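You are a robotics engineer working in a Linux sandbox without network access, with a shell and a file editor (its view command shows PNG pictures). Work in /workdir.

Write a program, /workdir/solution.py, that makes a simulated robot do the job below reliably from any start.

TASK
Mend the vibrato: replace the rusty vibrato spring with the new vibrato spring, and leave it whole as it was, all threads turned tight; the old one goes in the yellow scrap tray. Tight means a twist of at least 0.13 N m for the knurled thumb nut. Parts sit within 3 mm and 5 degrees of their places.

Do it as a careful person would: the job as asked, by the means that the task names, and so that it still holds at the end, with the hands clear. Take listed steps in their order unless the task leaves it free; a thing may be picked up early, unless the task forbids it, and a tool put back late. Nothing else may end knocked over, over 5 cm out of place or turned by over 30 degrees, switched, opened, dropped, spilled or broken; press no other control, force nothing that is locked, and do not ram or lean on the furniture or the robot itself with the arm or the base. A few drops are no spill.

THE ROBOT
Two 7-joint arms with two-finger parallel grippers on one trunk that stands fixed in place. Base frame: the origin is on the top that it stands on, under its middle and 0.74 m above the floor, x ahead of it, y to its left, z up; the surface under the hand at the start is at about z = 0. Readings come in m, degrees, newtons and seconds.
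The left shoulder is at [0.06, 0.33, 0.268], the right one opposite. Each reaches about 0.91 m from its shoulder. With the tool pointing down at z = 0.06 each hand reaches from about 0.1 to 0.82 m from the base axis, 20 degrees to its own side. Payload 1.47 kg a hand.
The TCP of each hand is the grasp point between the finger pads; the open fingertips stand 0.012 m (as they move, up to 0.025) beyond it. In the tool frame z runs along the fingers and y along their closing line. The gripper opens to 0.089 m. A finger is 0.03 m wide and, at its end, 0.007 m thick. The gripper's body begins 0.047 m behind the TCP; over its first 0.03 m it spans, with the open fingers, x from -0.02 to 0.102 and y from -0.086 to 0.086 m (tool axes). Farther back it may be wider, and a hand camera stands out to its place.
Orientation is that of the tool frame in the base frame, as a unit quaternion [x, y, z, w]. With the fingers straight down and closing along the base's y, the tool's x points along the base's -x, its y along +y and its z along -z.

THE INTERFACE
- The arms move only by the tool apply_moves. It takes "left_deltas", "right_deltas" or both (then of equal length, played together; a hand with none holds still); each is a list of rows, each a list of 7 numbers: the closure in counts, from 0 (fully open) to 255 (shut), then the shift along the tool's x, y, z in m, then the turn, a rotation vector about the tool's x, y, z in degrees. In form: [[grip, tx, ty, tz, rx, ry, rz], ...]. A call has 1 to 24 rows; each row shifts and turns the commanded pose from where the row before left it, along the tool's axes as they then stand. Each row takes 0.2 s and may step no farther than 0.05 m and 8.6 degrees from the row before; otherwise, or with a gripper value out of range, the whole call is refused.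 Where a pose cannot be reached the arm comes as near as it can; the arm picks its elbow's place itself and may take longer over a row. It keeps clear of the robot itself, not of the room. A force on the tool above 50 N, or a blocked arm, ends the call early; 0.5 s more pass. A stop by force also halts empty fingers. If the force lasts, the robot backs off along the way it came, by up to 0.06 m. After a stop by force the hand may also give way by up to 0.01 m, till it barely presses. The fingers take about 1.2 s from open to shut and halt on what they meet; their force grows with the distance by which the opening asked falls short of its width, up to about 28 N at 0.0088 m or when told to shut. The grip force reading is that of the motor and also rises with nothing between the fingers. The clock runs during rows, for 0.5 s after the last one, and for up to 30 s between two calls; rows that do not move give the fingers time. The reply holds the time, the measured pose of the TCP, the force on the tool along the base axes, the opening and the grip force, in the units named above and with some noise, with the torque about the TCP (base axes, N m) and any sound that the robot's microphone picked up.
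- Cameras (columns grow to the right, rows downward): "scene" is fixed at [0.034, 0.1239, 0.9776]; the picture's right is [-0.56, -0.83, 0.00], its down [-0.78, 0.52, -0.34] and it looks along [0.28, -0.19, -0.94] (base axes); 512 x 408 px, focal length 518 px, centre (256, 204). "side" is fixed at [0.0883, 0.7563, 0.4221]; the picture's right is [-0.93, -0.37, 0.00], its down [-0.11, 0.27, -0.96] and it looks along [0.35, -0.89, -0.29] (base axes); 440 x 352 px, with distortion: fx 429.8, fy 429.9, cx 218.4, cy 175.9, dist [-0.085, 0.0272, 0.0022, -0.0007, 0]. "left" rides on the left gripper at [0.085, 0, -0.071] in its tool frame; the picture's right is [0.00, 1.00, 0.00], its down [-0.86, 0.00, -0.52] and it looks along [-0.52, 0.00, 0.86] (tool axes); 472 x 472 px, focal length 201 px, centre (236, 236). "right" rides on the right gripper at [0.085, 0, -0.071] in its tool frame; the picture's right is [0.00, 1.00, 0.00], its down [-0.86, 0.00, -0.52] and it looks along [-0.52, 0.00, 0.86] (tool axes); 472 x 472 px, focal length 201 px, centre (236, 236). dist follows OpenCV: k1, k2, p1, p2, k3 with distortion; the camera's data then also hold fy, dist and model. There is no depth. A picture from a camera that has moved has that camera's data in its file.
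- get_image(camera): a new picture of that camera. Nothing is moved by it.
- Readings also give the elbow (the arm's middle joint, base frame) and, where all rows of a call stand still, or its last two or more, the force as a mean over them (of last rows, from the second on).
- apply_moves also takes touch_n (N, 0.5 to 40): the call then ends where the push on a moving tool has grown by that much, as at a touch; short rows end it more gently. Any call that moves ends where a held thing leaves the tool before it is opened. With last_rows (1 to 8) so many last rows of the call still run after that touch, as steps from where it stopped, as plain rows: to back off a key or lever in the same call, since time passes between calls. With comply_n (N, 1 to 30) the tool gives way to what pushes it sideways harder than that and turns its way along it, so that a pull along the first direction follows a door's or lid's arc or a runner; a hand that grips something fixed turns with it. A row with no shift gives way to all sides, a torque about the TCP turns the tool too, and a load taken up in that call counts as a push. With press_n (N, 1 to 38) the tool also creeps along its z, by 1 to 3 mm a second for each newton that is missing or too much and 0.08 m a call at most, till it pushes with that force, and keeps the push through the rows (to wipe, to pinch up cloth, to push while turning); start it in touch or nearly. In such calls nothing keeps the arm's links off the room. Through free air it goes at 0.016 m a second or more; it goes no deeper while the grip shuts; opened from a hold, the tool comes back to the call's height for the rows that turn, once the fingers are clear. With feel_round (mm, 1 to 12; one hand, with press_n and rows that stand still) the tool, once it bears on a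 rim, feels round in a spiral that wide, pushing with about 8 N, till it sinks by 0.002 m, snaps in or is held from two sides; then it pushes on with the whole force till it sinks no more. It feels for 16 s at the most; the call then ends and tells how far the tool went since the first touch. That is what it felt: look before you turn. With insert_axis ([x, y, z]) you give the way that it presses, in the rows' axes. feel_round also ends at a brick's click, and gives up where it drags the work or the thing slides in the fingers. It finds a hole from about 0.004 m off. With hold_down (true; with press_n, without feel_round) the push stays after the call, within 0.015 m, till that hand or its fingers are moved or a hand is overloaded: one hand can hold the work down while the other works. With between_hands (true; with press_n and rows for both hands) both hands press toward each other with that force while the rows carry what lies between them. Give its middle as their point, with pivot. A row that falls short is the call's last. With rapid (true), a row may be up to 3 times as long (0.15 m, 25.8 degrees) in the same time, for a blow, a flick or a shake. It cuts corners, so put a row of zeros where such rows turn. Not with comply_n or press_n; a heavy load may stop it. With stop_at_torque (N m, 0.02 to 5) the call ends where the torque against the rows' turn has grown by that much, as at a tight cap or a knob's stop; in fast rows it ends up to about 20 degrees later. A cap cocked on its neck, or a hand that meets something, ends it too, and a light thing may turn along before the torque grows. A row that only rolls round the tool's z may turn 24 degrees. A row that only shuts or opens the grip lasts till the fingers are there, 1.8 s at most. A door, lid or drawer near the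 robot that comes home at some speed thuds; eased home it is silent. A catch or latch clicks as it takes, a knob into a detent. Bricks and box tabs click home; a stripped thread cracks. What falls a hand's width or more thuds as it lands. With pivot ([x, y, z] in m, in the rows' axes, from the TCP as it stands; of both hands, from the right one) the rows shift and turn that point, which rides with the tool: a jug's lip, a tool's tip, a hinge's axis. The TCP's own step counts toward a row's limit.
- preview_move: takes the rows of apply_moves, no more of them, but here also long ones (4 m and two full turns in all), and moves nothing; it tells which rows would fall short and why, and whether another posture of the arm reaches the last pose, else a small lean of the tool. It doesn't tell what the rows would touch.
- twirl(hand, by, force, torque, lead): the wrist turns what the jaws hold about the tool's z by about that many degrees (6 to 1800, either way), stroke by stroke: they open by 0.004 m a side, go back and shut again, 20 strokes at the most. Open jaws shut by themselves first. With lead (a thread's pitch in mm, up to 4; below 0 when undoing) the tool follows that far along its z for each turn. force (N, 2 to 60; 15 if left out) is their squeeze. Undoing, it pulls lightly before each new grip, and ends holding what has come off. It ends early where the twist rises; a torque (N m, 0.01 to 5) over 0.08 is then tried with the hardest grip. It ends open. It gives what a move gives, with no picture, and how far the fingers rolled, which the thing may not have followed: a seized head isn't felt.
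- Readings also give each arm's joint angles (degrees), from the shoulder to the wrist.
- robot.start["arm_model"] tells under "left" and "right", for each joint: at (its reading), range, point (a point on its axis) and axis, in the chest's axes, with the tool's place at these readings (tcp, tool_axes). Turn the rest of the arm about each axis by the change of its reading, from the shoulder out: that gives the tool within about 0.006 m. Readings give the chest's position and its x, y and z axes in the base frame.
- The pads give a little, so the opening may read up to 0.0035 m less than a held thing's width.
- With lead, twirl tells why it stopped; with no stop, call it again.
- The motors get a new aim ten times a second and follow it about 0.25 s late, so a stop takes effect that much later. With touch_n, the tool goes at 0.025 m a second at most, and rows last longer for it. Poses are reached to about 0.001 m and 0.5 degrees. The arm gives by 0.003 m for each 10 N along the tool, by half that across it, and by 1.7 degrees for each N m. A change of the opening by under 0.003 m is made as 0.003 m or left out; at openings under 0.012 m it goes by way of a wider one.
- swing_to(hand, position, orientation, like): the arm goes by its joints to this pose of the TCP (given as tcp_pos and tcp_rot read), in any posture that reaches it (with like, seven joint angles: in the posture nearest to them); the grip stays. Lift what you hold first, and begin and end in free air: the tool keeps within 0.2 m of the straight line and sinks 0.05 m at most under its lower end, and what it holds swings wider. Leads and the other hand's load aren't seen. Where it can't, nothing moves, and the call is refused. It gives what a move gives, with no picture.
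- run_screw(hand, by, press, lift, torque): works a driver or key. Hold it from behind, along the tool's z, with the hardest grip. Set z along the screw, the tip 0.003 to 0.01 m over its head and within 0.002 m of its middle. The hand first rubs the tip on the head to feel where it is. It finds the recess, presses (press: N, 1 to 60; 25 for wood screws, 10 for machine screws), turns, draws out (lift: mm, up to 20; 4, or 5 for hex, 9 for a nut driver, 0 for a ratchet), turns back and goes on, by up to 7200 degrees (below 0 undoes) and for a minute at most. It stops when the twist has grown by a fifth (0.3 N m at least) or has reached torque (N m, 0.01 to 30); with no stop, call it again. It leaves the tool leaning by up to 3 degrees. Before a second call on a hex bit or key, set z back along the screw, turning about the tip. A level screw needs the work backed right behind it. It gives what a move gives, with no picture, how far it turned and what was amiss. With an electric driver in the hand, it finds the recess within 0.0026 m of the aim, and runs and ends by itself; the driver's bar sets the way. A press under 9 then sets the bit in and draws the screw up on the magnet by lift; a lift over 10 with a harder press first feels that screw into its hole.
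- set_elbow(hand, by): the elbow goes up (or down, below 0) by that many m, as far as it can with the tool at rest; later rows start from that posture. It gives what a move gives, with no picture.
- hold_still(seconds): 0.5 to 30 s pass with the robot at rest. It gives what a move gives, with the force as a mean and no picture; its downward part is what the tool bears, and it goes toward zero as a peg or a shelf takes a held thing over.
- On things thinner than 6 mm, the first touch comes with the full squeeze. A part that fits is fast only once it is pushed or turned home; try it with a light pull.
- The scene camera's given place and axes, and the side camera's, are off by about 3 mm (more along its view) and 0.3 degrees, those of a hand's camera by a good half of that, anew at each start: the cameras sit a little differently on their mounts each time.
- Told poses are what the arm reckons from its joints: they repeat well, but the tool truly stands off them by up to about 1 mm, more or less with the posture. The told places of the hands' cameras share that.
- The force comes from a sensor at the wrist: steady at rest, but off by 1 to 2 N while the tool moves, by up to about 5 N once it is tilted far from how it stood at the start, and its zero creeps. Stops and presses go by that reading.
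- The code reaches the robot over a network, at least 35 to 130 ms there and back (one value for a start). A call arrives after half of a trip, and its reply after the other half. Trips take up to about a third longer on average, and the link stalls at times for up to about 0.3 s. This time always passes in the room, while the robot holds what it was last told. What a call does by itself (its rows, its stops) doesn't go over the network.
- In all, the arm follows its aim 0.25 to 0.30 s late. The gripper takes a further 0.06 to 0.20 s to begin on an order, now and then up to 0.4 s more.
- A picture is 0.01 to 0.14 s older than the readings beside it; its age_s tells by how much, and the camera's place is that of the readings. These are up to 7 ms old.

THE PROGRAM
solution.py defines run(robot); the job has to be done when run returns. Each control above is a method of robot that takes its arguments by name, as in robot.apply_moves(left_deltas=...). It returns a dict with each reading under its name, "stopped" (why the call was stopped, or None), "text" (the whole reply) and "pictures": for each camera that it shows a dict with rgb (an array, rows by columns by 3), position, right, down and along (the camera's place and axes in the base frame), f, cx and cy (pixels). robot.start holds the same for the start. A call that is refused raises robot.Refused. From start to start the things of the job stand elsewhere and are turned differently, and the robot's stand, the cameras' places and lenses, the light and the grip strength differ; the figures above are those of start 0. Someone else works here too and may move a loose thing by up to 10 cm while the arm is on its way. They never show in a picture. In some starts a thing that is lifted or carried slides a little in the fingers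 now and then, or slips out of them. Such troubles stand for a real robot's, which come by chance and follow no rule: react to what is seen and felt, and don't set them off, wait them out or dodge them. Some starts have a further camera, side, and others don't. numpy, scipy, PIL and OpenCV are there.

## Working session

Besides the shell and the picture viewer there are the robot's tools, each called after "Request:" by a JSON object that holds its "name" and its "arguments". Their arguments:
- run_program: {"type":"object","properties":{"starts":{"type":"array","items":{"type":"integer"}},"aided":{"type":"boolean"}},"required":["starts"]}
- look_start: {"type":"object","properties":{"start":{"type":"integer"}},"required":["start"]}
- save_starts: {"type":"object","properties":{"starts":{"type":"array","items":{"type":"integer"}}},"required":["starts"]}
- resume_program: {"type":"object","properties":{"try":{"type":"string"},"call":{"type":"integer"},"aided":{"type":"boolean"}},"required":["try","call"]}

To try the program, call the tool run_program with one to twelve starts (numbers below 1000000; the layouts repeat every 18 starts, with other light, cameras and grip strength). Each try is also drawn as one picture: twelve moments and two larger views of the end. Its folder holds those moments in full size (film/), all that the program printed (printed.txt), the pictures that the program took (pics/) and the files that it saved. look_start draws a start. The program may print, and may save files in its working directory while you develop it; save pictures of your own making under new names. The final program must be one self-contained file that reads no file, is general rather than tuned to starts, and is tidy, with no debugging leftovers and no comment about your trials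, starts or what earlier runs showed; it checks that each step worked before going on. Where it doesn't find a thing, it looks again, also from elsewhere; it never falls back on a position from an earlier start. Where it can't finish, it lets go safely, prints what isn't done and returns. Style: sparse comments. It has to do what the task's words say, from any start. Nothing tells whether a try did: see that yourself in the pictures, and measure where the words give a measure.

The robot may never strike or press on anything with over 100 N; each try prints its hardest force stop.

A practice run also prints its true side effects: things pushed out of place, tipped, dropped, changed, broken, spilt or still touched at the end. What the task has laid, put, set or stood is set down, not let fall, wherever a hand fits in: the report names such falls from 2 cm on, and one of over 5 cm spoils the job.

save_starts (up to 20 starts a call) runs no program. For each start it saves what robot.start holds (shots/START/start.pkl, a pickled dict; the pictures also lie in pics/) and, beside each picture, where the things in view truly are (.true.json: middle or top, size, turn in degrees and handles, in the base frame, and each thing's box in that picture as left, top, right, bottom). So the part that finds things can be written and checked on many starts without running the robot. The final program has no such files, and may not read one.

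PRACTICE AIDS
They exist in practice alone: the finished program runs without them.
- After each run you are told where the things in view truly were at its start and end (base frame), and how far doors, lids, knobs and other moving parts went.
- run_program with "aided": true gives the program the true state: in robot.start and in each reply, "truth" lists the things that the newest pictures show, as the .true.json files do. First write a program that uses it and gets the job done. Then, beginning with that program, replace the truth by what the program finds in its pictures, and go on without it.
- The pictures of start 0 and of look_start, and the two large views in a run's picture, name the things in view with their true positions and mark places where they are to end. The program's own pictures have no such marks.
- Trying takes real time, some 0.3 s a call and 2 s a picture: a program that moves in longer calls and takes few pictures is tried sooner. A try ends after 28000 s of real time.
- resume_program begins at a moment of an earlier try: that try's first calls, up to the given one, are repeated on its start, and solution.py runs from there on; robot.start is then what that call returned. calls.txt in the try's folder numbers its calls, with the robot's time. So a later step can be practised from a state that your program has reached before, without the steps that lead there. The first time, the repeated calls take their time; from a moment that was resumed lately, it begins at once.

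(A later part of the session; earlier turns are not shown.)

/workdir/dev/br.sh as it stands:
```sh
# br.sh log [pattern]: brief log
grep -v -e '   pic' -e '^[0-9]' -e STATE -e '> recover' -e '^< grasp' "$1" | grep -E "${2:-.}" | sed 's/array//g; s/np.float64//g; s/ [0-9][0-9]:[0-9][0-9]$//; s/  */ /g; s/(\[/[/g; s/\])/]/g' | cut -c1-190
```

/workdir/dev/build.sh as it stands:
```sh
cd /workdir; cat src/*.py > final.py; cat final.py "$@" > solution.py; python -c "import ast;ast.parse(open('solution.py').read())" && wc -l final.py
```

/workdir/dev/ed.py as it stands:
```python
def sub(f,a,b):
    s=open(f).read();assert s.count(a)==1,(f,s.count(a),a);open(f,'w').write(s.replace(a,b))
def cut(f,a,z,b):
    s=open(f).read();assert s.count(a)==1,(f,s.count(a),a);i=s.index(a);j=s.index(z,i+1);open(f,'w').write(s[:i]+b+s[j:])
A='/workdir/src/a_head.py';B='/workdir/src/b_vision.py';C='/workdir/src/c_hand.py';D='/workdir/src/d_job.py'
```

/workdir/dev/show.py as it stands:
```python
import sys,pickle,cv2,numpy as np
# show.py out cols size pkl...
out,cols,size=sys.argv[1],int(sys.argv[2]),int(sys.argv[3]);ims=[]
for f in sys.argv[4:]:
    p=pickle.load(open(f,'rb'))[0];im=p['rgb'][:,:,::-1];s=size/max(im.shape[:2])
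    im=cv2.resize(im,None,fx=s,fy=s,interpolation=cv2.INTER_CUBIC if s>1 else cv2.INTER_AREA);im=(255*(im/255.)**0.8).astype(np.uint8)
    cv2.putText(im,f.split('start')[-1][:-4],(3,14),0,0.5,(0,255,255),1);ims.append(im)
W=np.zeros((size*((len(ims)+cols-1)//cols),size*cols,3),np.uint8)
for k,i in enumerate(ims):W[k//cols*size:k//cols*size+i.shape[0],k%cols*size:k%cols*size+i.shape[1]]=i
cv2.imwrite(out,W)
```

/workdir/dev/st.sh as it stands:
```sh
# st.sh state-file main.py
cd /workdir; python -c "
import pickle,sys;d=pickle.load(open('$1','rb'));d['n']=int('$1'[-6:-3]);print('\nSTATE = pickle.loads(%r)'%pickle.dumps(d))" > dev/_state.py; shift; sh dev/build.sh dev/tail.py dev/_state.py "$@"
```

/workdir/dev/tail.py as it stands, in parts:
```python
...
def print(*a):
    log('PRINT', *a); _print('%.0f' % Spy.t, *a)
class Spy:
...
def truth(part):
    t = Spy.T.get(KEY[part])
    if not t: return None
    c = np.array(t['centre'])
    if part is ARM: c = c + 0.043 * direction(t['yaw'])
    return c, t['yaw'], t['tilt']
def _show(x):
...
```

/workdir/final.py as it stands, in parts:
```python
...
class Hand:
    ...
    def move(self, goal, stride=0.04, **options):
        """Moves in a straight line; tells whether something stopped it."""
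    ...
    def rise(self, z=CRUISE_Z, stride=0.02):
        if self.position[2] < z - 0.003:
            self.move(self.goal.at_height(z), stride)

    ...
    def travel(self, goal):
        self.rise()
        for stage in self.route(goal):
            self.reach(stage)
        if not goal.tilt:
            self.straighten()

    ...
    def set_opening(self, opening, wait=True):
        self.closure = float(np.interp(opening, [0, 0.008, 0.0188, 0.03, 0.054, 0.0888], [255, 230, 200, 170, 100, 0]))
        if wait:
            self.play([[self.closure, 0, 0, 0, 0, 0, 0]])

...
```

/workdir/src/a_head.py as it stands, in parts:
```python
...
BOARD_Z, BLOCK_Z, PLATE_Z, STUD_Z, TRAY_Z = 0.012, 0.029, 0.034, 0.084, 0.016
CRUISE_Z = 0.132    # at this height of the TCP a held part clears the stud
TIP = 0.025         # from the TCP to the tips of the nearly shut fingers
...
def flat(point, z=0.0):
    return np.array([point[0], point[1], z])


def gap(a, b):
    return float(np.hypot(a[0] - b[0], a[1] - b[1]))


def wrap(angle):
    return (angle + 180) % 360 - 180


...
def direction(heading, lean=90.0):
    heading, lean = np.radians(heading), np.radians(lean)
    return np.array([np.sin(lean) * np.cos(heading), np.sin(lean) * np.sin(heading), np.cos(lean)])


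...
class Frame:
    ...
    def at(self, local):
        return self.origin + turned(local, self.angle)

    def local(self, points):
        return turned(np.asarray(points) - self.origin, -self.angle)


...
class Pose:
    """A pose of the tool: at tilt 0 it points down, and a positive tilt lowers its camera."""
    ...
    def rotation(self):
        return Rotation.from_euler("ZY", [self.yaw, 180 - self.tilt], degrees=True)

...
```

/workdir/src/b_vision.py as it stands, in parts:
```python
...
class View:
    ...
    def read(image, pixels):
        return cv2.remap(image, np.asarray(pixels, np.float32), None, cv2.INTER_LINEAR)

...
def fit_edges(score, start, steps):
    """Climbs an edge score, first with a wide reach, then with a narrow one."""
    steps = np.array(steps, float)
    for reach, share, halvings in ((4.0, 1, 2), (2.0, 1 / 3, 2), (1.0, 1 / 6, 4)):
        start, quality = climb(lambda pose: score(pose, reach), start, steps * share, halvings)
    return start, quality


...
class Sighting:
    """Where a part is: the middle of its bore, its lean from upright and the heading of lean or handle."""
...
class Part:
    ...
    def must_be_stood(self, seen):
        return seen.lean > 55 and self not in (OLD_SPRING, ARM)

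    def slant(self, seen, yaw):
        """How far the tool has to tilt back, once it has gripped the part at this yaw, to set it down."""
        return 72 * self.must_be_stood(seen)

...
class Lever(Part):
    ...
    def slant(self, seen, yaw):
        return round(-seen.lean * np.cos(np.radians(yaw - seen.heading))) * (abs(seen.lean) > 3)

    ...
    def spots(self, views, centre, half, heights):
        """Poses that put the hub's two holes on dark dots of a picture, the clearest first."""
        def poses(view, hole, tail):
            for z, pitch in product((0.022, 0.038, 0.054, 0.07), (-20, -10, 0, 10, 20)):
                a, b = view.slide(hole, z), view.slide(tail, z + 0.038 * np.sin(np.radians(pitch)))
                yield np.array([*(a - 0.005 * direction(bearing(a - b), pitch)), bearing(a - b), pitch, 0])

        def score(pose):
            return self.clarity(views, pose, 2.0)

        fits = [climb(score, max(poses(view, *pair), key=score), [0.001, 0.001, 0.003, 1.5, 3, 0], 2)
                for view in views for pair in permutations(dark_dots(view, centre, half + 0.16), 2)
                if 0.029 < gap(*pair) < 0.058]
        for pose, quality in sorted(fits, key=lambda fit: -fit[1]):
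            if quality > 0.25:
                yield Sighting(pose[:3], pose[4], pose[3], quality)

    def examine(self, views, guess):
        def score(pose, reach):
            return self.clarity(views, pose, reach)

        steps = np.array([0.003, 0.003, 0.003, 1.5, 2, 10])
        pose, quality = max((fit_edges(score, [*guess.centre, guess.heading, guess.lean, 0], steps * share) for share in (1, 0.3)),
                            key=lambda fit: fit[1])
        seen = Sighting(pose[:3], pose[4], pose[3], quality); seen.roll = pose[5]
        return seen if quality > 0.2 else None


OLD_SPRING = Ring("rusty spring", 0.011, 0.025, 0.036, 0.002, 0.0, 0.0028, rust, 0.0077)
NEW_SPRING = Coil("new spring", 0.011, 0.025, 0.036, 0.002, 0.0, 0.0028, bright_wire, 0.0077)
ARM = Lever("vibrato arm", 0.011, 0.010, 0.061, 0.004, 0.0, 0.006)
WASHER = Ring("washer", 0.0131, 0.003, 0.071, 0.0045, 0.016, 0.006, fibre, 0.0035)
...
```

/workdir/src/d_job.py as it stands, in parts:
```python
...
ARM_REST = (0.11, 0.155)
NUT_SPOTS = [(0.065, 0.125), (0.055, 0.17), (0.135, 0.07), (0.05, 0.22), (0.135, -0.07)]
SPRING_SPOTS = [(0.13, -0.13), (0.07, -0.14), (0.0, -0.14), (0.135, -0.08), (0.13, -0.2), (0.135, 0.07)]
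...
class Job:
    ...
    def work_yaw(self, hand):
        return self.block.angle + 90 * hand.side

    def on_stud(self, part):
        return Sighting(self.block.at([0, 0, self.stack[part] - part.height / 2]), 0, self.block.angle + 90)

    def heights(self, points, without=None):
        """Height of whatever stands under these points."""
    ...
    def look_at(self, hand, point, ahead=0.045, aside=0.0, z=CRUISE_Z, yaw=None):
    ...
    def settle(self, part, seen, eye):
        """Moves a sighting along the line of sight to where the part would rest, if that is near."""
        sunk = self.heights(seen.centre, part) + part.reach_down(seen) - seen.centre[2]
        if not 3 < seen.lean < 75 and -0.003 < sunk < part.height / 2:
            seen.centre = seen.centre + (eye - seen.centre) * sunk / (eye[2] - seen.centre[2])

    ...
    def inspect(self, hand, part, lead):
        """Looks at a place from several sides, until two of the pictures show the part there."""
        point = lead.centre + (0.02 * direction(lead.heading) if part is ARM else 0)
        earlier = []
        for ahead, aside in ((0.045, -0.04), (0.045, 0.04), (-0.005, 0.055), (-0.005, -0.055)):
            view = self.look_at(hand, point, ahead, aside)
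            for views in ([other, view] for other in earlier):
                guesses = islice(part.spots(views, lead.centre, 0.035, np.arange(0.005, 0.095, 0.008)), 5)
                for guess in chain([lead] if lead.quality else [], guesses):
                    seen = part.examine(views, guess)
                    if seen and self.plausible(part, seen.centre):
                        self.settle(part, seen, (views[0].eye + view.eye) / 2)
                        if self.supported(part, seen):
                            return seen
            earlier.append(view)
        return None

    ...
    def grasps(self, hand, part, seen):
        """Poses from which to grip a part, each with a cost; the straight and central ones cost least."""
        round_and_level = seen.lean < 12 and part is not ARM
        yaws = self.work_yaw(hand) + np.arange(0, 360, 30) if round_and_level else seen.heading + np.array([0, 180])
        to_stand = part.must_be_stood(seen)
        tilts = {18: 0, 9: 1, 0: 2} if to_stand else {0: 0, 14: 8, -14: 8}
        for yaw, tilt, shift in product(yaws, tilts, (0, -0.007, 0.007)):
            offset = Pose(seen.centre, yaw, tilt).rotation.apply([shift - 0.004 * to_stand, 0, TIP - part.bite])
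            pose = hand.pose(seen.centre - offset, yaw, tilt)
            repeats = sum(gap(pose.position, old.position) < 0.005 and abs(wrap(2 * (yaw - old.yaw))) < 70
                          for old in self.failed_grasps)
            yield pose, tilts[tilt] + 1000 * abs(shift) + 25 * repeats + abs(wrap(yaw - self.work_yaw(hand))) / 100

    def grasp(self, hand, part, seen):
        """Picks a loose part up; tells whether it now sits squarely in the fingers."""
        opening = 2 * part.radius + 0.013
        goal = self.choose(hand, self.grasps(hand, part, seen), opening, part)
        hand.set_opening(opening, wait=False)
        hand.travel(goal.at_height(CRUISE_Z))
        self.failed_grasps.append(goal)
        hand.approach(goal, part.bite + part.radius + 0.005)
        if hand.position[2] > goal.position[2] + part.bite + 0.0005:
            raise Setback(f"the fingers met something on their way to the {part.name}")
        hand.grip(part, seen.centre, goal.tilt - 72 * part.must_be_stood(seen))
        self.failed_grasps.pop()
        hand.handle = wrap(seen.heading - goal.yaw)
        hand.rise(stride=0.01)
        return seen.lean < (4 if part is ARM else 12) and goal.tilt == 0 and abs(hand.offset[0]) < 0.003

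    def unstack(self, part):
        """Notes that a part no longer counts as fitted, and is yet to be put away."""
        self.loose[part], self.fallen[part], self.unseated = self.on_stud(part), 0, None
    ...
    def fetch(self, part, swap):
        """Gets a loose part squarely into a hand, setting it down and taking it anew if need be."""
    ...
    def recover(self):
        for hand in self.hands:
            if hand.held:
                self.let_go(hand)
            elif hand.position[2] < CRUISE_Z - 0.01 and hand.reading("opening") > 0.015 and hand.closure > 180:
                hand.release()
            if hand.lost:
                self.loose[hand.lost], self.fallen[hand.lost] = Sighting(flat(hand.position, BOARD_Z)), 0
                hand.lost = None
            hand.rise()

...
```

```bash
cd /workdir && cat > /tmp/e.py <<'E'
exec(open('dev/ed.py').read())
sub(B,"            if quality > 0.25:\n                yield","            if quality > 0.36:\n                yield")
cut(B,"        steps = np.array([0.003, 0.003, 0.003, 1.5, 2, 10])","\n\nOLD_SPRING = Ring",'''        start, steps = [*guess.centre, guess.heading, guess.lean, 0], np.array([0.003, 0.003, 0.003, 1.5, 2, 10])
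        pose, quality = max((fit_edges(score, start, steps * share) for share in (1, 0.3)), key=lambda fit: fit[1])
        return Sighting(pose[:3], pose[4], pose[3], quality) if quality > 0.44 else None
''')
sub(D,"        if not 3 < seen.lean < 75 and","        if not 3 < abs(seen.lean) < 75 and")
sub(D,'''        point = lead.centre + (0.02 * direction(lead.heading) if part is ARM else 0)
        earlier = []
''','''        point, yaw, earlier = lead.centre, self.work_yaw(hand), []
        if part is ARM:
            point, yaw = point + 0.02 * direction(lead.heading), yaw + wrap(2 * (lead.heading - yaw)) / 2
''')
sub(D,"view = self.look_at(hand, point, ahead, aside)","view = self.look_at(hand, point, ahead, aside, yaw=yaw)")
cut(D,"        round_and_level = seen.lean < 12","    def grasp(self",'''        round_and_level = seen.lean < 12 and part is not ARM
        yaws = self.work_yaw(hand) + np.arange(0, 360, 30) if round_and_level else seen.heading + np.array([0, 180])
        to_stand = part.must_be_stood(seen)
        tilts = {-54: 0, -63: 1, -72: 2} if to_stand else {0: 0, 14: 8, -14: 8}
        shifts = (0, -0.007, 0.007, -0.018, -0.03) if part is ARM else (0, -0.007, 0.007)
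        for yaw, upright, shift in product(yaws, tilts, shifts):
            tilt = upright + part.slant(seen, yaw)
            along = shift * (np.cos(np.radians(yaw - seen.heading)) if part is ARM else 1)
            offset = Pose(seen.centre, yaw, tilt).rotation.apply([along - 0.004 * to_stand, 0, TIP - part.bite])
            pose = hand.pose(seen.centre - offset, yaw, tilt)
            repeats = sum(gap(pose.position, old.position) < 0.005 and abs(wrap(2 * (yaw - old.yaw))) < 70
                          for old in self.failed_grasps)
            yield pose, tilts[upright] + 1000 * abs(shift) + 25 * repeats + abs(wrap(yaw - self.work_yaw(hand))) / 100

''')
sub(D,"goal.tilt - 72 * part.must_be_stood(seen))","goal.tilt - part.slant(seen, goal.yaw))")
sub(D,'''        hand.rise(stride=0.01)
        return seen.lean < (4 if part is ARM else 12) and goal.tilt == 0 and abs(hand.offset[0]) < 0.003
''','''        hand.rise(stride=0.01)
        if part is ARM and goal.tilt != hand.upright_tilt:
            hand.move(Pose(hand.goal.position, hand.goal.yaw, hand.upright_tilt))
        return seen.lean < 12 and goal.tilt == hand.upright_tilt == 0 and abs(hand.offset[0]) < 0.003
''')
sub(D,'''    def on_stud(self, part):
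        return Sighting(self.block.at([0, 0, self.stack[part] - part.height / 2]), 0, self.block.angle + 90)
''','''    def on_stud(self, part):
        z = self.stack.get(part, part.top) - part.height / 2
        return Sighting(self.block.at([0, 0, z]), 0, self.block.angle + 90, 1.0)
''')
sub(D,'''                self.loose[hand.lost], self.fallen[hand.lost] = Sighting(flat(hand.position, BOARD_Z)), 0
                hand.lost = None
''','''                part, hand.lost = hand.lost, None
                below = Sighting(flat(hand.position, BOARD_Z), 0, hand.goal.yaw + hand.handle)
                self.loose[part] = self.on_stud(part) if gap(hand.position, self.block.origin) < 0.004 else below
                self.fallen[part] = 0
''')
E
python /tmp/e.py
cat > dev/m1.py <<'E'
def main(job):
    rng = np.random.default_rng(SEED)
    for k in range(N):
        hand = None; n0 = Spy.n
        for attempt in range(4):
            try:
                hand = job.fetch(ARM, attempt == 2); break
            except (Setback, job.robot.Refused) as e:
                print('  ', e); job.recover()
        print(k, 'got' if hand else 'FAILED', n0, Spy.n)
        if not hand: return
        f = rng.uniform(0, 0.8); p = job.block.at([0.11 * f + rng.uniform(-0.005, 0.005), 0.155 * f, CRUISE_Z])
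        try:
            hand.travel(hand.pose(p, job.block.angle + 90 - hand.handle)); hand.held = None; hand.set_opening(0.045); hand.lost = ARM
        except Setback as e: print(e)
        job.recover(); job.look_at(hand, hand.position, 0.05, 0, 0.2); t = truth(ARM)
        print(Spy.n, 'dropped at %.2f' % f, t and (job.block.local(t[0]).round(3), t[1:]))
SEED = 3; N = 10
E
sh dev/st.sh runs/016_start2/state_117.st dev/m1.py
```

```text
1220 final.py
```

Request:
{"name": "resume_program", "arguments": {"try": "016_start2", "call": 117, "aided": true}}

```text
start 2: the program ran to its end; ended at 848 s after 334 calls; force stops 0; side effects: none; picture: runs/020_start2/film.png
truly, at the start (base frame, m): new vibrato spring middle [0.296, -0.081, 0.025], turned -116.0 degrees; vibrato arm middle [0.282, 0.123, 0.066], turned -90.0 degrees; fibre washer middle [0.282, 0.08, 0.072], turned -90.0 degrees; knurled thumb nut middle [0.282, 0.08, 0.079], turned -90.0 degrees; rusty vibrato spring middle [0.282, 0.08, 0.048], turned -90.0 degrees; scrap tray top [0.303, -0.155, 0.016], turned -90.0 degrees; vibrato leaflet middle [0.623, 0.118, 0.133], turned -91.0 degrees; yellow scrap tray middle [0.303, -0.155, 0.024], turned -90.0 degrees; vibrato tailpiece middle [0.318, 0.08, 0.048], turned -90.0 degrees; grey work board middle [0.333, 0.09, 0.012], turned -90.0 degrees
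truly, at the end (base frame, m): new vibrato spring middle [0.282, 0.08, 0.049], turned -116.0 degrees; vibrato arm middle [0.348, 0.235, 0.03], turned -95.0 degrees; fibre washer middle [0.364, 0.228, 0.014], turned -163.0 degrees; knurled thumb nut middle [0.345, 0.206, 0.018], turned 60.0 degrees; rusty vibrato spring middle [0.302, -0.153, 0.029], turned -90.0 degrees; scrap tray top [0.303, -0.155, 0.016], turned -90.0 degrees; polishing cloth middle [0.196, -0.48, 0.018], its own corners [[0.13, -0.416, 0.001], [0.102, -0.496, 0.023], [0.252, -0.476, 0.001], [0.221, -0.374, 0.001]], 25% lying open; yellow scrap tray middle [0.303, -0.155, 0.024], turned -90.0 degrees
382 0 got 117 130
386 134 dropped at 0.07 (array([0.058, 0.019, 0.048]), (-84.0, 5))
427 1 got 134 163
430 167 dropped at 0.64 (array([0.066, 0.104, 0.027]), (-108.0, 7))
445    the vibrato arm slipped out of the fingers
486 2 got 167 209
488 the vibrato arm slipped out of the fingers
489 212 dropped at 0.08 (array([0.088, 0.129, 0.017]), (-88.0, 0))
531 3 got 212 240
534 244 dropped at 0.38 (array([0.036, 0.073, 0.034]), (-80.0, 15))
576 4 got 244 273
580 277 dropped at 0.59 (array([0.057, 0.111, 0.024]), (-97.0, 9))
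622 5 got 277 306
626 310 dropped at 0.31 (array([0.036, 0.062, 0.035]), (-90.0, 16))
667 6 got 310 339
672 343 dropped at 0.34 (array([0.032, 0.065, 0.035]), (-87.0, 16))
715 7 got 343 372
719 376 dropped at 0.59 (array([0.062, 0.111, 0.03 ]), (-95.0, 91))
766    the vibrato arm was not found
793    the vibrato arm was not found
821    the vibrato arm was not found
848    the vibrato arm was not found
848 8 FAILED 376 451
```

```bash
cd /workdir/runs/020_start2 && ls *.pkl | awk -F_ '$1>=376' | head -12 | tr '\n' ' '; python ../../dev/show.py ../../v.png 3 472 $(ls *.pkl | awk -F_ '$1>=376' | head -6); cd /workdir; sh dev/br.sh runs/020_start2/log.txt 'inspect S|inspect None|choose|slip' | head -70 | cut -c1-150
```

```text
376_left.pkl 378_left.pkl 380_left.pkl 382_left.pkl 384_left.pkl 386_left.pkl 389_scene.pkl 391_left.pkl 393_left.pkl 395_left.pkl 398_right.pkl 400_right.pkl < inspect S[0.3886 0.2342 0.0172] lean -1 head 89.7 q 0.72) ('truth', ([0.39 , 0.236, 0.017], -90.0, 0), 'err', [-1.4, -1.8, 0.2])
< choose P[0.3886 0.2342 0.0382] 90 0) 
< inspect S[0.339 0.0994 0.0449] lean -6 head 95.2 q 0.63) ('truth', ([0.3405, 0.1002, 0.048 ], -84.0, 5), 'err', [-1.5, -0.8, -3.1])
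< choose P[0.3398 0.0903 0.0651] 95 6) 
< choose P[0.3924 0.2291 0.0375] 90 0) 
< inspect S[0.3919 0.2358 0.0171] lean -1 head 89.4 q 0.72) ('truth', ([0.393, 0.237, 0.017], -90.0, 0), 'err', [-1.1, -1.2, 0.1])
< choose P[0.3919 0.2358 0.0381] 89 0) 
< inspect S[0.3479 0.1837 0.0338] lean 6 head 71.4 q 0.68) ('truth', ([0.3487, 0.1851, 0.027 ], -108.0, 7), 'err', [-0.8, -1.4, 6.8])
< choose P[0.3486 0.1858 0.0547] 71 -6) 
PRINT the vibrato arm slipped out of the fingers
< inspect S[0.3514 0.1806 0.0339] lean 9 head 67.2 q 0.68) ('truth', ([0.3529, 0.1821, 0.025 ], -112.0, 10), 'err', [-1.5, -1.5, 8.9])
< choose P[0.3527 0.1836 0.0546] 67 -9) 
< choose P[0.3924 0.2361 0.0381] 90 0) 
< inspect S[0.3926 0.2365 0.0172] lean -1 head 89.3 q 0.72) ('truth', ([0.393, 0.238, 0.017], -90.0, 0), 'err', [-0.4, -1.5, 0.2])
< choose P[0.3926 0.2365 0.0382] 89 0) 
PRINT the vibrato arm slipped out of the fingers
< inspect S[0.37 0.2086 0.0172] lean -1 head 91.5 q 0.72) ('truth', ([0.3705, 0.21 , 0.017 ], -88.0, 0), 'err', [-0.5, -1.4, 0.2])
< choose P[0.3706 0.1846 0.0448] 91 -14) 
< choose P[0.3924 0.2128 0.0448] 90 -14) 
< inspect S[0.3922 0.2352 0.0172] lean -1 head 88.5 q 0.71) ('truth', ([0.3932, 0.237 , 0.017 ], -91.0, 0), 'err', [-1.1, -1.8, 0.2])
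< choose P[0.3922 0.2352 0.0382] 88 0) 
< inspect S[0.3172 0.1534 0.0469] lean 15 head 99.6 q 0.60) ('truth', ([0.3185, 0.1537, 0.034 ], -80.0, 15), 'err', [-1.3, -0.3, 12.9])
< choose P[0.3163 0.1587 0.0672] 100 -15) 
< choose P[0.3924 0.2358 0.0378] 90 0) 
< inspect S[0.3921 0.2364 0.0172] lean -1 head 89.5 q 0.71) ('truth', ([0.393, 0.238, 0.017], -90.0, 0), 'err', [-0.9, -1.6, 0.2])
< choose P[0.3921 0.2364 0.0382] 89 0) 
< inspect S[0.3384 0.1912 0.032 ] lean 8 head 82.4 q 0.67) ('truth', ([0.3398, 0.1923, 0.024 ], -97.0, 9), 'err', [-1.4, -1.2, 8. ])
< choose P[0.3387 0.1941 0.0528] 82 -8) 
< choose P[0.3924 0.2362 0.0375] 90 0) 
< inspect S[0.3918 0.2358 0.0171] lean -1 head 89.4 q 0.71) ('truth', ([0.393, 0.237, 0.017], -90.0, 0), 'err', [-1.2, -1.2, 0.1])
< choose P[0.3918 0.2358 0.0381] 89 0) 
< inspect S[0.3175 0.1437 0.0491] lean 15 head 89.7 q 0.60) ('truth', ([0.318, 0.143, 0.035], -90.0, 16), 'err', [-0.5, 0.7, 14.1])
< choose P[0.3176 0.1559 0.0676] 90 -15) 
< choose P[0.3924 0.2429 0.038 ] 90 0) 
< inspect S[0.3921 0.2367 0.0172] lean -1 head 89.5 q 0.71) ('truth', ([0.393, 0.238, 0.017], -90.0, 0), 'err', [-0.9, -1.3, 0.2])
< choose P[0.3921 0.2367 0.0382] 90 0) 
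< inspect S[0.3136 0.1467 0.0487] lean 15 head 92.7 q 0.60) ('truth', ([0.3143, 0.1461, 0.035 ], -87.0, 16), 'err', [-0.6, 0.6, 13.7])
< choose P[0.3134 0.1521 0.069 ] 93 -15) 
< choose P[0.3924 0.2355 0.0384] 90 0) 
< inspect S[0.3917 0.2362 0.0172] lean -1 head 89.4 q 0.72) ('truth', ([0.393, 0.237, 0.017], -90.0, 0), 'err', [-1.3, -0.8, 0.2])
< choose P[0.3917 0.2362 0.0382] 89 0) 
< inspect None ('truth', ([0.3443, 0.1922, 0.03 ], -95.0, 91), 'err', None)
```

View /workdir/v.png

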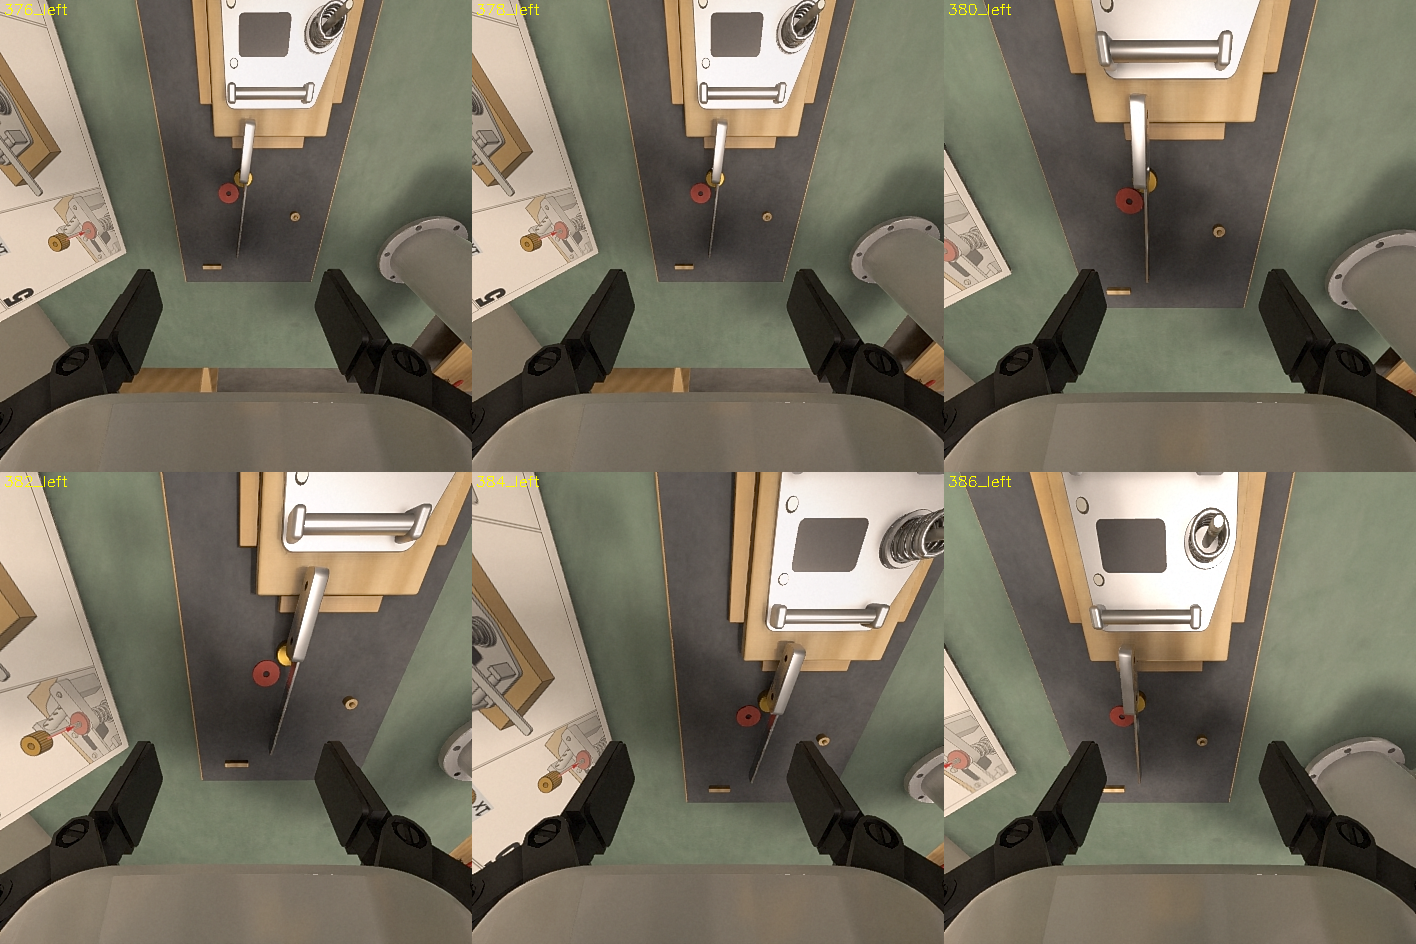

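```bash
cd /workdir && grep -B7 -A2 'PRINT.*slipped' runs/020_start2/log.txt | cut -c1-210; grep -c slipped runs/0*/printed.txt | grep -v ':0'
```

```text
> grasp left vibrato arm S([0.3479 0.1837 0.0338] lean 6 head 71.4 q 0.68) 01:15
< choose P([0.3486 0.1858 0.0547] 71 -6) 
175    l 435.9 apply 2  [0.3482, 0.1861, 0.1325] Fz 0.4 op 0.0343 J [31, -21, -8, 155, 4, 45, -87]  
176    l 438.9 apply 12 {'touch_n': 3} [0.3487, 0.186, 0.0746] Fz 0.8 op 0.0343 J [33, -11, -9, 158, 7, 32, -91]  
177    l 441.5 apply 10 {'touch_n': 3.0} [0.3486, 0.1857, 0.054] Fz 0.5 op 0.0343 J [34, -7, -10, 159, 10, 28, -93]  
178    l 443.1 apply 1  [0.3486, 0.1858, 0.054] Fz 0.5 op 0.022 J [34, -7, -10, 159, 10, 28, -93]  
179    l 444.8 apply 8  [0.3479, 0.1859, 0.1121] Fz 0.2 op 0.0 J [32, -18, -8, 156, 5, 40, -88] stopped in row 7 (left hand): the held thing left the tool; the commanded pose is now 
PRINT    the vibrato arm slipped out of the fingers
> recover 01:44
180    l 445.6 apply 1  [0.3474, 0.1867, 0.1324] Fz 0.5 op 0.0 J [31, -21, -8, 155, 4, 45, -88]  
--
206    l 479.7 apply 15 {'touch_n': 3} [0.3919, 0.2368, 0.0587] Fz 0.8 op 0.0347 J [23, -4, -8, 154, 0, 29, -74]  
207    l 482.5 apply 11 {'touch_n': 3.0} [0.3927, 0.2371, 0.0386] Fz 0.5 op 0.0347 J [23, 0, -8, 154, 0, 25, -75]  
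208    l 483.8 apply 1  [0.3926, 0.2369, 0.0387] Fz 0.6 op 0.022 J [23, 0, -8, 154, 0, 25, -74]  
209    l 486.4 apply 10  [0.3921, 0.237, 0.1327] Fz -0.1 op 0.022 J [23, -16, -7, 150, -3, 45, -72]  
< grasp True 
PRINT 2 got 167 209
210    l 487.7 apply 5  [0.3311, 0.1507, 0.1327] Fz 0.5 op 0.0 J [30, -20, 3, 154, 1, 46, -57] stopped in row 4 (left hand): the held thing left the tool; the commanded pose is now 
PRINT the vibrato arm slipped out of the fingers
> recover 03:40
211    l 489.0 apply 3  [0.3311, 0.2008, 0.1998] Fz 0.3 op 0.07 J [27, -32, -1, 151, -1, 61, -63]  
runs/017_start2/printed.txt:2
runs/020_start2/printed.txt:2
```

```bash
cd /workdir && cat > /tmp/e.py <<'E'
exec(open('dev/ed.py').read())
sub(D,"NUT_SPOTS = [(0.065, 0.125), (0.055, 0.17), (0.135, 0.07), (0.05, 0.22), (0.135, -0.07)]","NUT_SPOTS = [(0.135, 0.072), (0.135, -0.072), (0.065, 0.125), (0.055, 0.17), (0.05, 0.22)]")
sub('dev/tail.py',"    if part is ARM: c = c + 0.043 * direction(t['yaw'])\n","    if part is ARM: c = c + 0.043 * direction(t['yaw'], 90 - (t['tilt'] if t['tilt'] < 30 else 0))\n")
E
python /tmp/e.py; sh dev/build.sh dev/tail.py; nproc; free -g | head -2
```

```text
1220 final.py
2
               total        used        free      shared  buff/cache   available
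Mem:               3           0           3           0           0           3
```

Request:
{"name": "run_program", "arguments": {"starts": [36,37,39,40,41,42,43,44], "aided": true}}

```text
start 36: the program ran to its end; ended at 725 s after 251 calls; force stops 0; side effects: none; picture: runs/021_start36/film.png
truly, at the start (base frame, m): new vibrato spring middle [0.208, -0.142, 0.013], turned -145.0 degrees; vibrato arm middle [0.282, 0.073, 0.066], turned -90.0 degrees; fibre washer middle [0.282, 0.03, 0.072], turned -90.0 degrees; knurled thumb nut middle [0.282, 0.03, 0.079], turned -90.0 degrees; rusty vibrato spring middle [0.282, 0.03, 0.048], turned -90.0 degrees; scrap tray top [0.303, -0.205, 0.016], turned -90.0 degrees; vibrato leaflet middle [0.608, 0.068, 0.133], turned -85.0 degrees; vibrato tailpiece middle [0.318, 0.03, 0.048], turned -90.0 degrees; grey work board middle [0.333, 0.04, 0.012], turned -90.0 degrees; yellow scrap tray middle [0.303, -0.205, 0.024], turned -90.0 degrees
truly, at the end (base frame, m): new vibrato spring middle [0.282, 0.03, 0.048], turned -56.0 degrees; vibrato arm middle [0.283, 0.073, 0.066], turned -92.0 degrees; fibre washer middle [0.282, 0.029, 0.072], turned 159.0 degrees; knurled thumb nut middle [0.281, 0.03, 0.079], turned 86.0 degrees; rusty vibrato spring middle [0.304, -0.207, 0.029], turned -90.0 degrees; scrap tray top [0.303, -0.205, 0.016], turned -90.0 degrees; polishing cloth middle [0.196, -0.53, 0.018], its own corners [[0.13, -0.466, 0.001], [0.101, -0.546, 0.023], [0.252, -0.526, 0.001], [0.221, -0.424, 0.001]], 25% lying open; yellow scrap tray middle [0.303, -0.205, 0.024], turned -90.0 degrees
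234 Setback: the thumb nut slipped out of the fingers.
300 Setback: the vibrato arm slipped out of the fingers.
725 The vibrato is mended.

start 37: the program ran to its end; ended at 653 s after 201 calls; force stops 0; side effects: none; picture: runs/021_start37/film.png
truly, at the start (base frame, m): new vibrato spring middle [0.126, -0.115, 0.013], turned -8.0 degrees; vibrato arm middle [0.232, 0.073, 0.066], turned -90.0 degrees; fibre washer middle [0.232, 0.03, 0.072], turned -90.0 degrees; knurled thumb nut middle [0.232, 0.03, 0.079], turned -90.0 degrees; rusty vibrato spring middle [0.232, 0.03, 0.048], turned -90.0 degrees; scrap tray top [0.253, -0.205, 0.016], turned -90.0 degrees; vibrato leaflet middle [0.568, 0.077, 0.133], turned -89.0 degrees; vibrato tailpiece middle [0.268, 0.03, 0.048], turned -90.0 degrees; yellow scrap tray middle [0.253, -0.205, 0.024], turned -90.0 degrees; grey work board middle [0.283, 0.04, 0.012], turned -90.0 degrees
truly, at the end (base frame, m): new vibrato spring middle [0.232, 0.03, 0.048], turned -12.0 degrees; vibrato arm middle [0.231, 0.073, 0.066], turned -90.0 degrees; fibre washer middle [0.231, 0.03, 0.072], turned -90.0 degrees; knurled thumb nut middle [0.231, 0.03, 0.079], turned 77.0 degrees; rusty vibrato spring middle [0.255, -0.205, 0.029], turned -90.0 degrees; scrap tray top [0.253, -0.205, 0.016], turned -90.0 degrees; polishing cloth middle [0.146, -0.53, 0.018], its own corners [[0.08, -0.466, 0.001], [0.052, -0.546, 0.023], [0.202, -0.526, 0.001], [0.171, -0.424, 0.001]], 25% lying open; yellow scrap tray middle [0.253, -0.205, 0.024], turned -90.0 degrees
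653 The vibrato is mended.

start 39: the program ran to its end; ended at 669 s after 223 calls; force stops 0; side effects: none; picture: runs/021_start39/film.png
truly, at the start (base frame, m): new vibrato spring middle [0.236, -0.175, 0.025], turned 178.0 degrees; vibrato arm middle [0.232, 0.023, 0.066], turned -90.0 degrees; fibre washer middle [0.232, -0.02, 0.072], turned -90.0 degrees; knurled thumb nut middle [0.232, -0.02, 0.079], turned -90.0 degrees; rusty vibrato spring middle [0.232, -0.02, 0.048], turned -90.0 degrees; scrap tray top [0.253, -0.255, 0.016], turned -90.0 degrees; vibrato leaflet middle [0.555, 0.027, 0.133], turned -90.0 degrees; vibrato tailpiece middle [0.268, -0.02, 0.048], turned -90.0 degrees; grey work board middle [0.283, -0.01, 0.012], turned -90.0 degrees; yellow scrap tray middle [0.253, -0.255, 0.024], turned -90.0 degrees; polishing cloth middle [0.146, -0.58, 0.018], its own corners [[0.08, -0.516, 0.001], [0.052, -0.596, 0.023], [0.202, -0.576, 0.001], [0.171, -0.474, 0.001]], 25% lying open
truly, at the end (base frame, m): new vibrato spring middle [0.233, -0.02, 0.048], turned 176.0 degrees; vibrato arm middle [0.233, 0.024, 0.066], turned -90.0 degrees; fibre washer middle [0.233, -0.02, 0.072], turned -91.0 degrees; knurled thumb nut middle [0.232, -0.019, 0.079], turned -102.0 degrees; rusty vibrato spring middle [0.268, -0.257, 0.029], turned -91.0 degrees; scrap tray top [0.254, -0.255, 0.016], turned -90.0 degrees; yellow scrap tray middle [0.254, -0.255, 0.024], turned -90.0 degrees; polishing cloth middle [0.146, -0.58, 0.018], its own corners [[0.08, -0.516, 0.001], [0.052, -0.596, 0.023], [0.202, -0.576, 0.001], [0.171, -0.474, 0.001]], 25% lying open
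344 Setback: the grip missed the new spring.
669 The vibrato is mended.

start 40: the program ran to its end; ended at 696 s after 248 calls; force stops 0; side effects: none; picture: runs/021_start40/film.png
truly, at the start (base frame, m): new vibrato spring middle [0.086, -0.164, 0.013], turned -6.0 degrees; vibrato arm middle [0.182, 0.073, 0.066], turned -90.0 degrees; fibre washer middle [0.182, 0.03, 0.072], turned -90.0 degrees; knurled thumb nut middle [0.182, 0.03, 0.079], turned -90.0 degrees; rusty vibrato spring middle [0.182, 0.03, 0.048], turned -90.0 degrees; scrap tray top [0.203, -0.205, 0.016], turned -90.0 degrees; vibrato leaflet middle [0.521, -0.041, 0.133], turned -91.0 degrees; yellow scrap tray middle [0.203, -0.205, 0.024], turned -90.0 degrees; vibrato tailpiece middle [0.218, 0.03, 0.048], turned -90.0 degrees; grey work board middle [0.233, 0.04, 0.012], turned -90.0 degrees
truly, at the end (base frame, m): new vibrato spring middle [0.183, 0.031, 0.048], turned -7.0 degrees; vibrato arm middle [0.182, 0.073, 0.066], turned -90.0 degrees; fibre washer middle [0.182, 0.03, 0.072], turned -90.0 degrees; knurled thumb nut middle [0.182, 0.031, 0.079], turned 78.0 degrees; rusty vibrato spring middle [0.217, -0.206, 0.029], turned -90.0 degrees; scrap tray top [0.204, -0.204, 0.016], turned -90.0 degrees; polishing cloth middle [0.096, -0.53, 0.018], its own corners [[0.03, -0.466, 0.001], [0.002, -0.546, 0.023], [0.152, -0.526, 0.001], [0.121, -0.424, 0.001]], 25% lying open; yellow scrap tray middle [0.204, -0.204, 0.024], turned -90.0 degrees
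314 Setback: nothing took the weight of the rusty spring.
696 The vibrato is mended.

start 41: the program ran to its end; ended at 697 s after 236 calls; force stops 0; side effects: none; picture: runs/021_start41/film.png
truly, at the start (base frame, m): new vibrato spring middle [0.336, -0.076, 0.025], turned 45.0 degrees; vibrato arm middle [0.282, 0.123, 0.066], turned -90.0 degrees; fibre washer middle [0.282, 0.08, 0.072], turned -90.0 degrees; knurled thumb nut middle [0.282, 0.08, 0.079], turned -90.0 degrees; rusty vibrato spring middle [0.282, 0.08, 0.048], turned -90.0 degrees; scrap tray top [0.303, -0.155, 0.016], turned -90.0 degrees; yellow scrap tray middle [0.303, -0.155, 0.024], turned -90.0 degrees; vibrato leaflet middle [0.609, 0.093, 0.133], turned -86.0 degrees; vibrato tailpiece middle [0.318, 0.08, 0.048], turned -90.0 degrees; grey work board middle [0.333, 0.09, 0.012], turned -90.0 degrees
truly, at the end (base frame, m): new vibrato spring middle [0.285, 0.077, 0.048], turned 48.0 degrees; vibrato arm middle [0.284, 0.12, 0.066], turned -91.0 degrees; fibre washer middle [0.283, 0.077, 0.072], turned -29.0 degrees; knurled thumb nut middle [0.284, 0.077, 0.079], turned 74.0 degrees; rusty vibrato spring middle [0.307, -0.157, 0.029], turned -90.0 degrees; scrap tray top [0.305, -0.157, 0.016], turned -90.0 degrees; polishing cloth middle [0.196, -0.48, 0.018], its own corners [[0.13, -0.416, 0.001], [0.102, -0.496, 0.023], [0.252, -0.476, 0.001], [0.221, -0.374, 0.001]], 25% lying open; yellow scrap tray middle [0.305, -0.157, 0.024], turned -90.0 degrees; folded red t-shirt middle [0.172, -0.742, 0.029], turned -89.0 degrees; folded red t-shirt middle [0.179, -0.739, 0.009], turned -91.0 degrees
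286 Setback: the vibrato arm slipped out of the fingers.
367 Setback: the grip missed the new spring.
697 The vibrato is mended.

start 42: the program ran to its end; ended at 664 s after 218 calls; force stops 0; side effects: none; picture: runs/021_start42/film.png
truly, at the start (base frame, m): new vibrato spring middle [0.21, -0.14, 0.013], turned 62.0 degrees; vibrato arm middle [0.282, 0.073, 0.066], turned -90.0 degrees; fibre washer middle [0.282, 0.03, 0.072], turned -90.0 degrees; knurled thumb nut middle [0.282, 0.03, 0.079], turned -90.0 degrees; rusty vibrato spring middle [0.282, 0.03, 0.048], turned -90.0 degrees; scrap tray top [0.303, -0.205, 0.016], turned -90.0 degrees; vibrato tailpiece middle [0.318, 0.03, 0.048], turned -90.0 degrees; yellow scrap tray middle [0.303, -0.205, 0.024], turned -90.0 degrees; vibrato leaflet middle [0.605, 0.07, 0.133], turned -94.0 degrees; grey work board middle [0.333, 0.04, 0.012], turned -90.0 degrees
truly, at the end (base frame, m): new vibrato spring middle [0.283, 0.031, 0.048], turned 152.0 degrees; vibrato arm middle [0.283, 0.073, 0.066], turned -91.0 degrees; fibre washer middle [0.283, 0.03, 0.072], turned -91.0 degrees; knurled thumb nut middle [0.282, 0.03, 0.079], turned 69.0 degrees; rusty vibrato spring middle [0.304, -0.206, 0.029], turned -90.0 degrees; scrap tray top [0.303, -0.205, 0.016], turned -90.0 degrees; polishing cloth middle [0.196, -0.53, 0.018], its own corners [[0.13, -0.466, 0.001], [0.101, -0.546, 0.023], [0.252, -0.526, 0.001], [0.221, -0.424, 0.001]], 25% lying open; yellow scrap tray middle [0.303, -0.205, 0.024], turned -90.0 degrees
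664 The vibrato is mended.

start 43: the program ran to its end; ended at 648 s after 212 calls; force stops 0; side effects: none; picture: runs/021_start43/film.png
truly, at the start (base frame, m): new vibrato spring middle [0.178, -0.085, 0.013], turned -14.0 degrees; vibrato arm middle [0.282, 0.123, 0.066], turned -90.0 degrees; fibre washer middle [0.282, 0.08, 0.072], turned -90.0 degrees; knurled thumb nut middle [0.282, 0.08, 0.079], turned -90.0 degrees; rusty vibrato spring middle [0.282, 0.08, 0.048], turned -90.0 degrees; scrap tray top [0.303, -0.155, 0.016], turned -90.0 degrees; yellow scrap tray middle [0.303, -0.155, 0.024], turned -90.0 degrees; vibrato tailpiece middle [0.318, 0.08, 0.048], turned -90.0 degrees; vibrato leaflet middle [0.608, 0.081, 0.133], turned -85.0 degrees; grey work board middle [0.333, 0.09, 0.012], turned -90.0 degrees
truly, at the end (base frame, m): new vibrato spring middle [0.282, 0.081, 0.048], turned -15.0 degrees; vibrato arm middle [0.283, 0.124, 0.066], turned -91.0 degrees; fibre washer middle [0.282, 0.08, 0.072], turned -90.0 degrees; knurled thumb nut middle [0.282, 0.08, 0.079], turned 74.0 degrees; rusty vibrato spring middle [0.304, -0.154, 0.029], turned -90.0 degrees; scrap tray top [0.303, -0.155, 0.016], turned -90.0 degrees; polishing cloth middle [0.196, -0.48, 0.018], its own corners [[0.13, -0.416, 0.001], [0.102, -0.496, 0.023], [0.252, -0.476, 0.001], [0.221, -0.374, 0.001]], 25% lying open; yellow scrap tray middle [0.303, -0.155, 0.024], turned -90.0 degrees; folded red t-shirt middle [0.172, -0.742, 0.029], turned -89.0 degrees; folded red t-shirt middle [0.179, -0.739, 0.009], turned -91.0 degrees
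454 Setback: the thumb nut slipped out of the fingers.
648 The vibrato is mended.

start 44: the program ran to its end; ended at 630 s after 203 calls; force stops 0; side effects: none; picture: runs/021_start44/film.png
truly, at the start (base frame, m): new vibrato spring middle [0.259, -0.066, 0.025], turned -64.0 degrees; vibrato arm middle [0.282, 0.123, 0.066], turned -90.0 degrees; fibre washer middle [0.282, 0.08, 0.072], turned -90.0 degrees; knurled thumb nut middle [0.282, 0.08, 0.079], turned -90.0 degrees; rusty vibrato spring middle [0.282, 0.08, 0.048], turned -90.0 degrees; scrap tray top [0.264, -0.16, 0.016], turned -37.0 degrees; yellow scrap tray middle [0.264, -0.16, 0.024], turned -37.0 degrees; vibrato tailpiece middle [0.318, 0.08, 0.048], turned -90.0 degrees; grey work board middle [0.333, 0.09, 0.012], turned -90.0 degrees; vibrato leaflet middle [0.615, -0.026, 0.133], turned -88.0 degrees
truly, at the end (base frame, m): new vibrato spring middle [0.282, 0.081, 0.048], turned -65.0 degrees; vibrato arm middle [0.282, 0.123, 0.066], turned -91.0 degrees; fibre washer middle [0.281, 0.08, 0.072], turned -173.0 degrees; knurled thumb nut middle [0.281, 0.08, 0.079], turned 76.0 degrees; rusty vibrato spring middle [0.264, -0.162, 0.029], turned -90.0 degrees; scrap tray top [0.264, -0.16, 0.016], turned -37.0 degrees; polishing cloth middle [0.196, -0.48, 0.018], its own corners [[0.13, -0.416, 0.001], [0.102, -0.496, 0.023], [0.252, -0.476, 0.001], [0.221, -0.374, 0.001]], 25% lying open; yellow scrap tray middle [0.264, -0.16, 0.024], turned -37.0 degrees; folded red t-shirt middle [0.172, -0.742, 0.029], turned -89.0 degrees; folded red t-shirt middle [0.179, -0.739, 0.009], turned -91.0 degrees
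630 The vibrato is mended.
```

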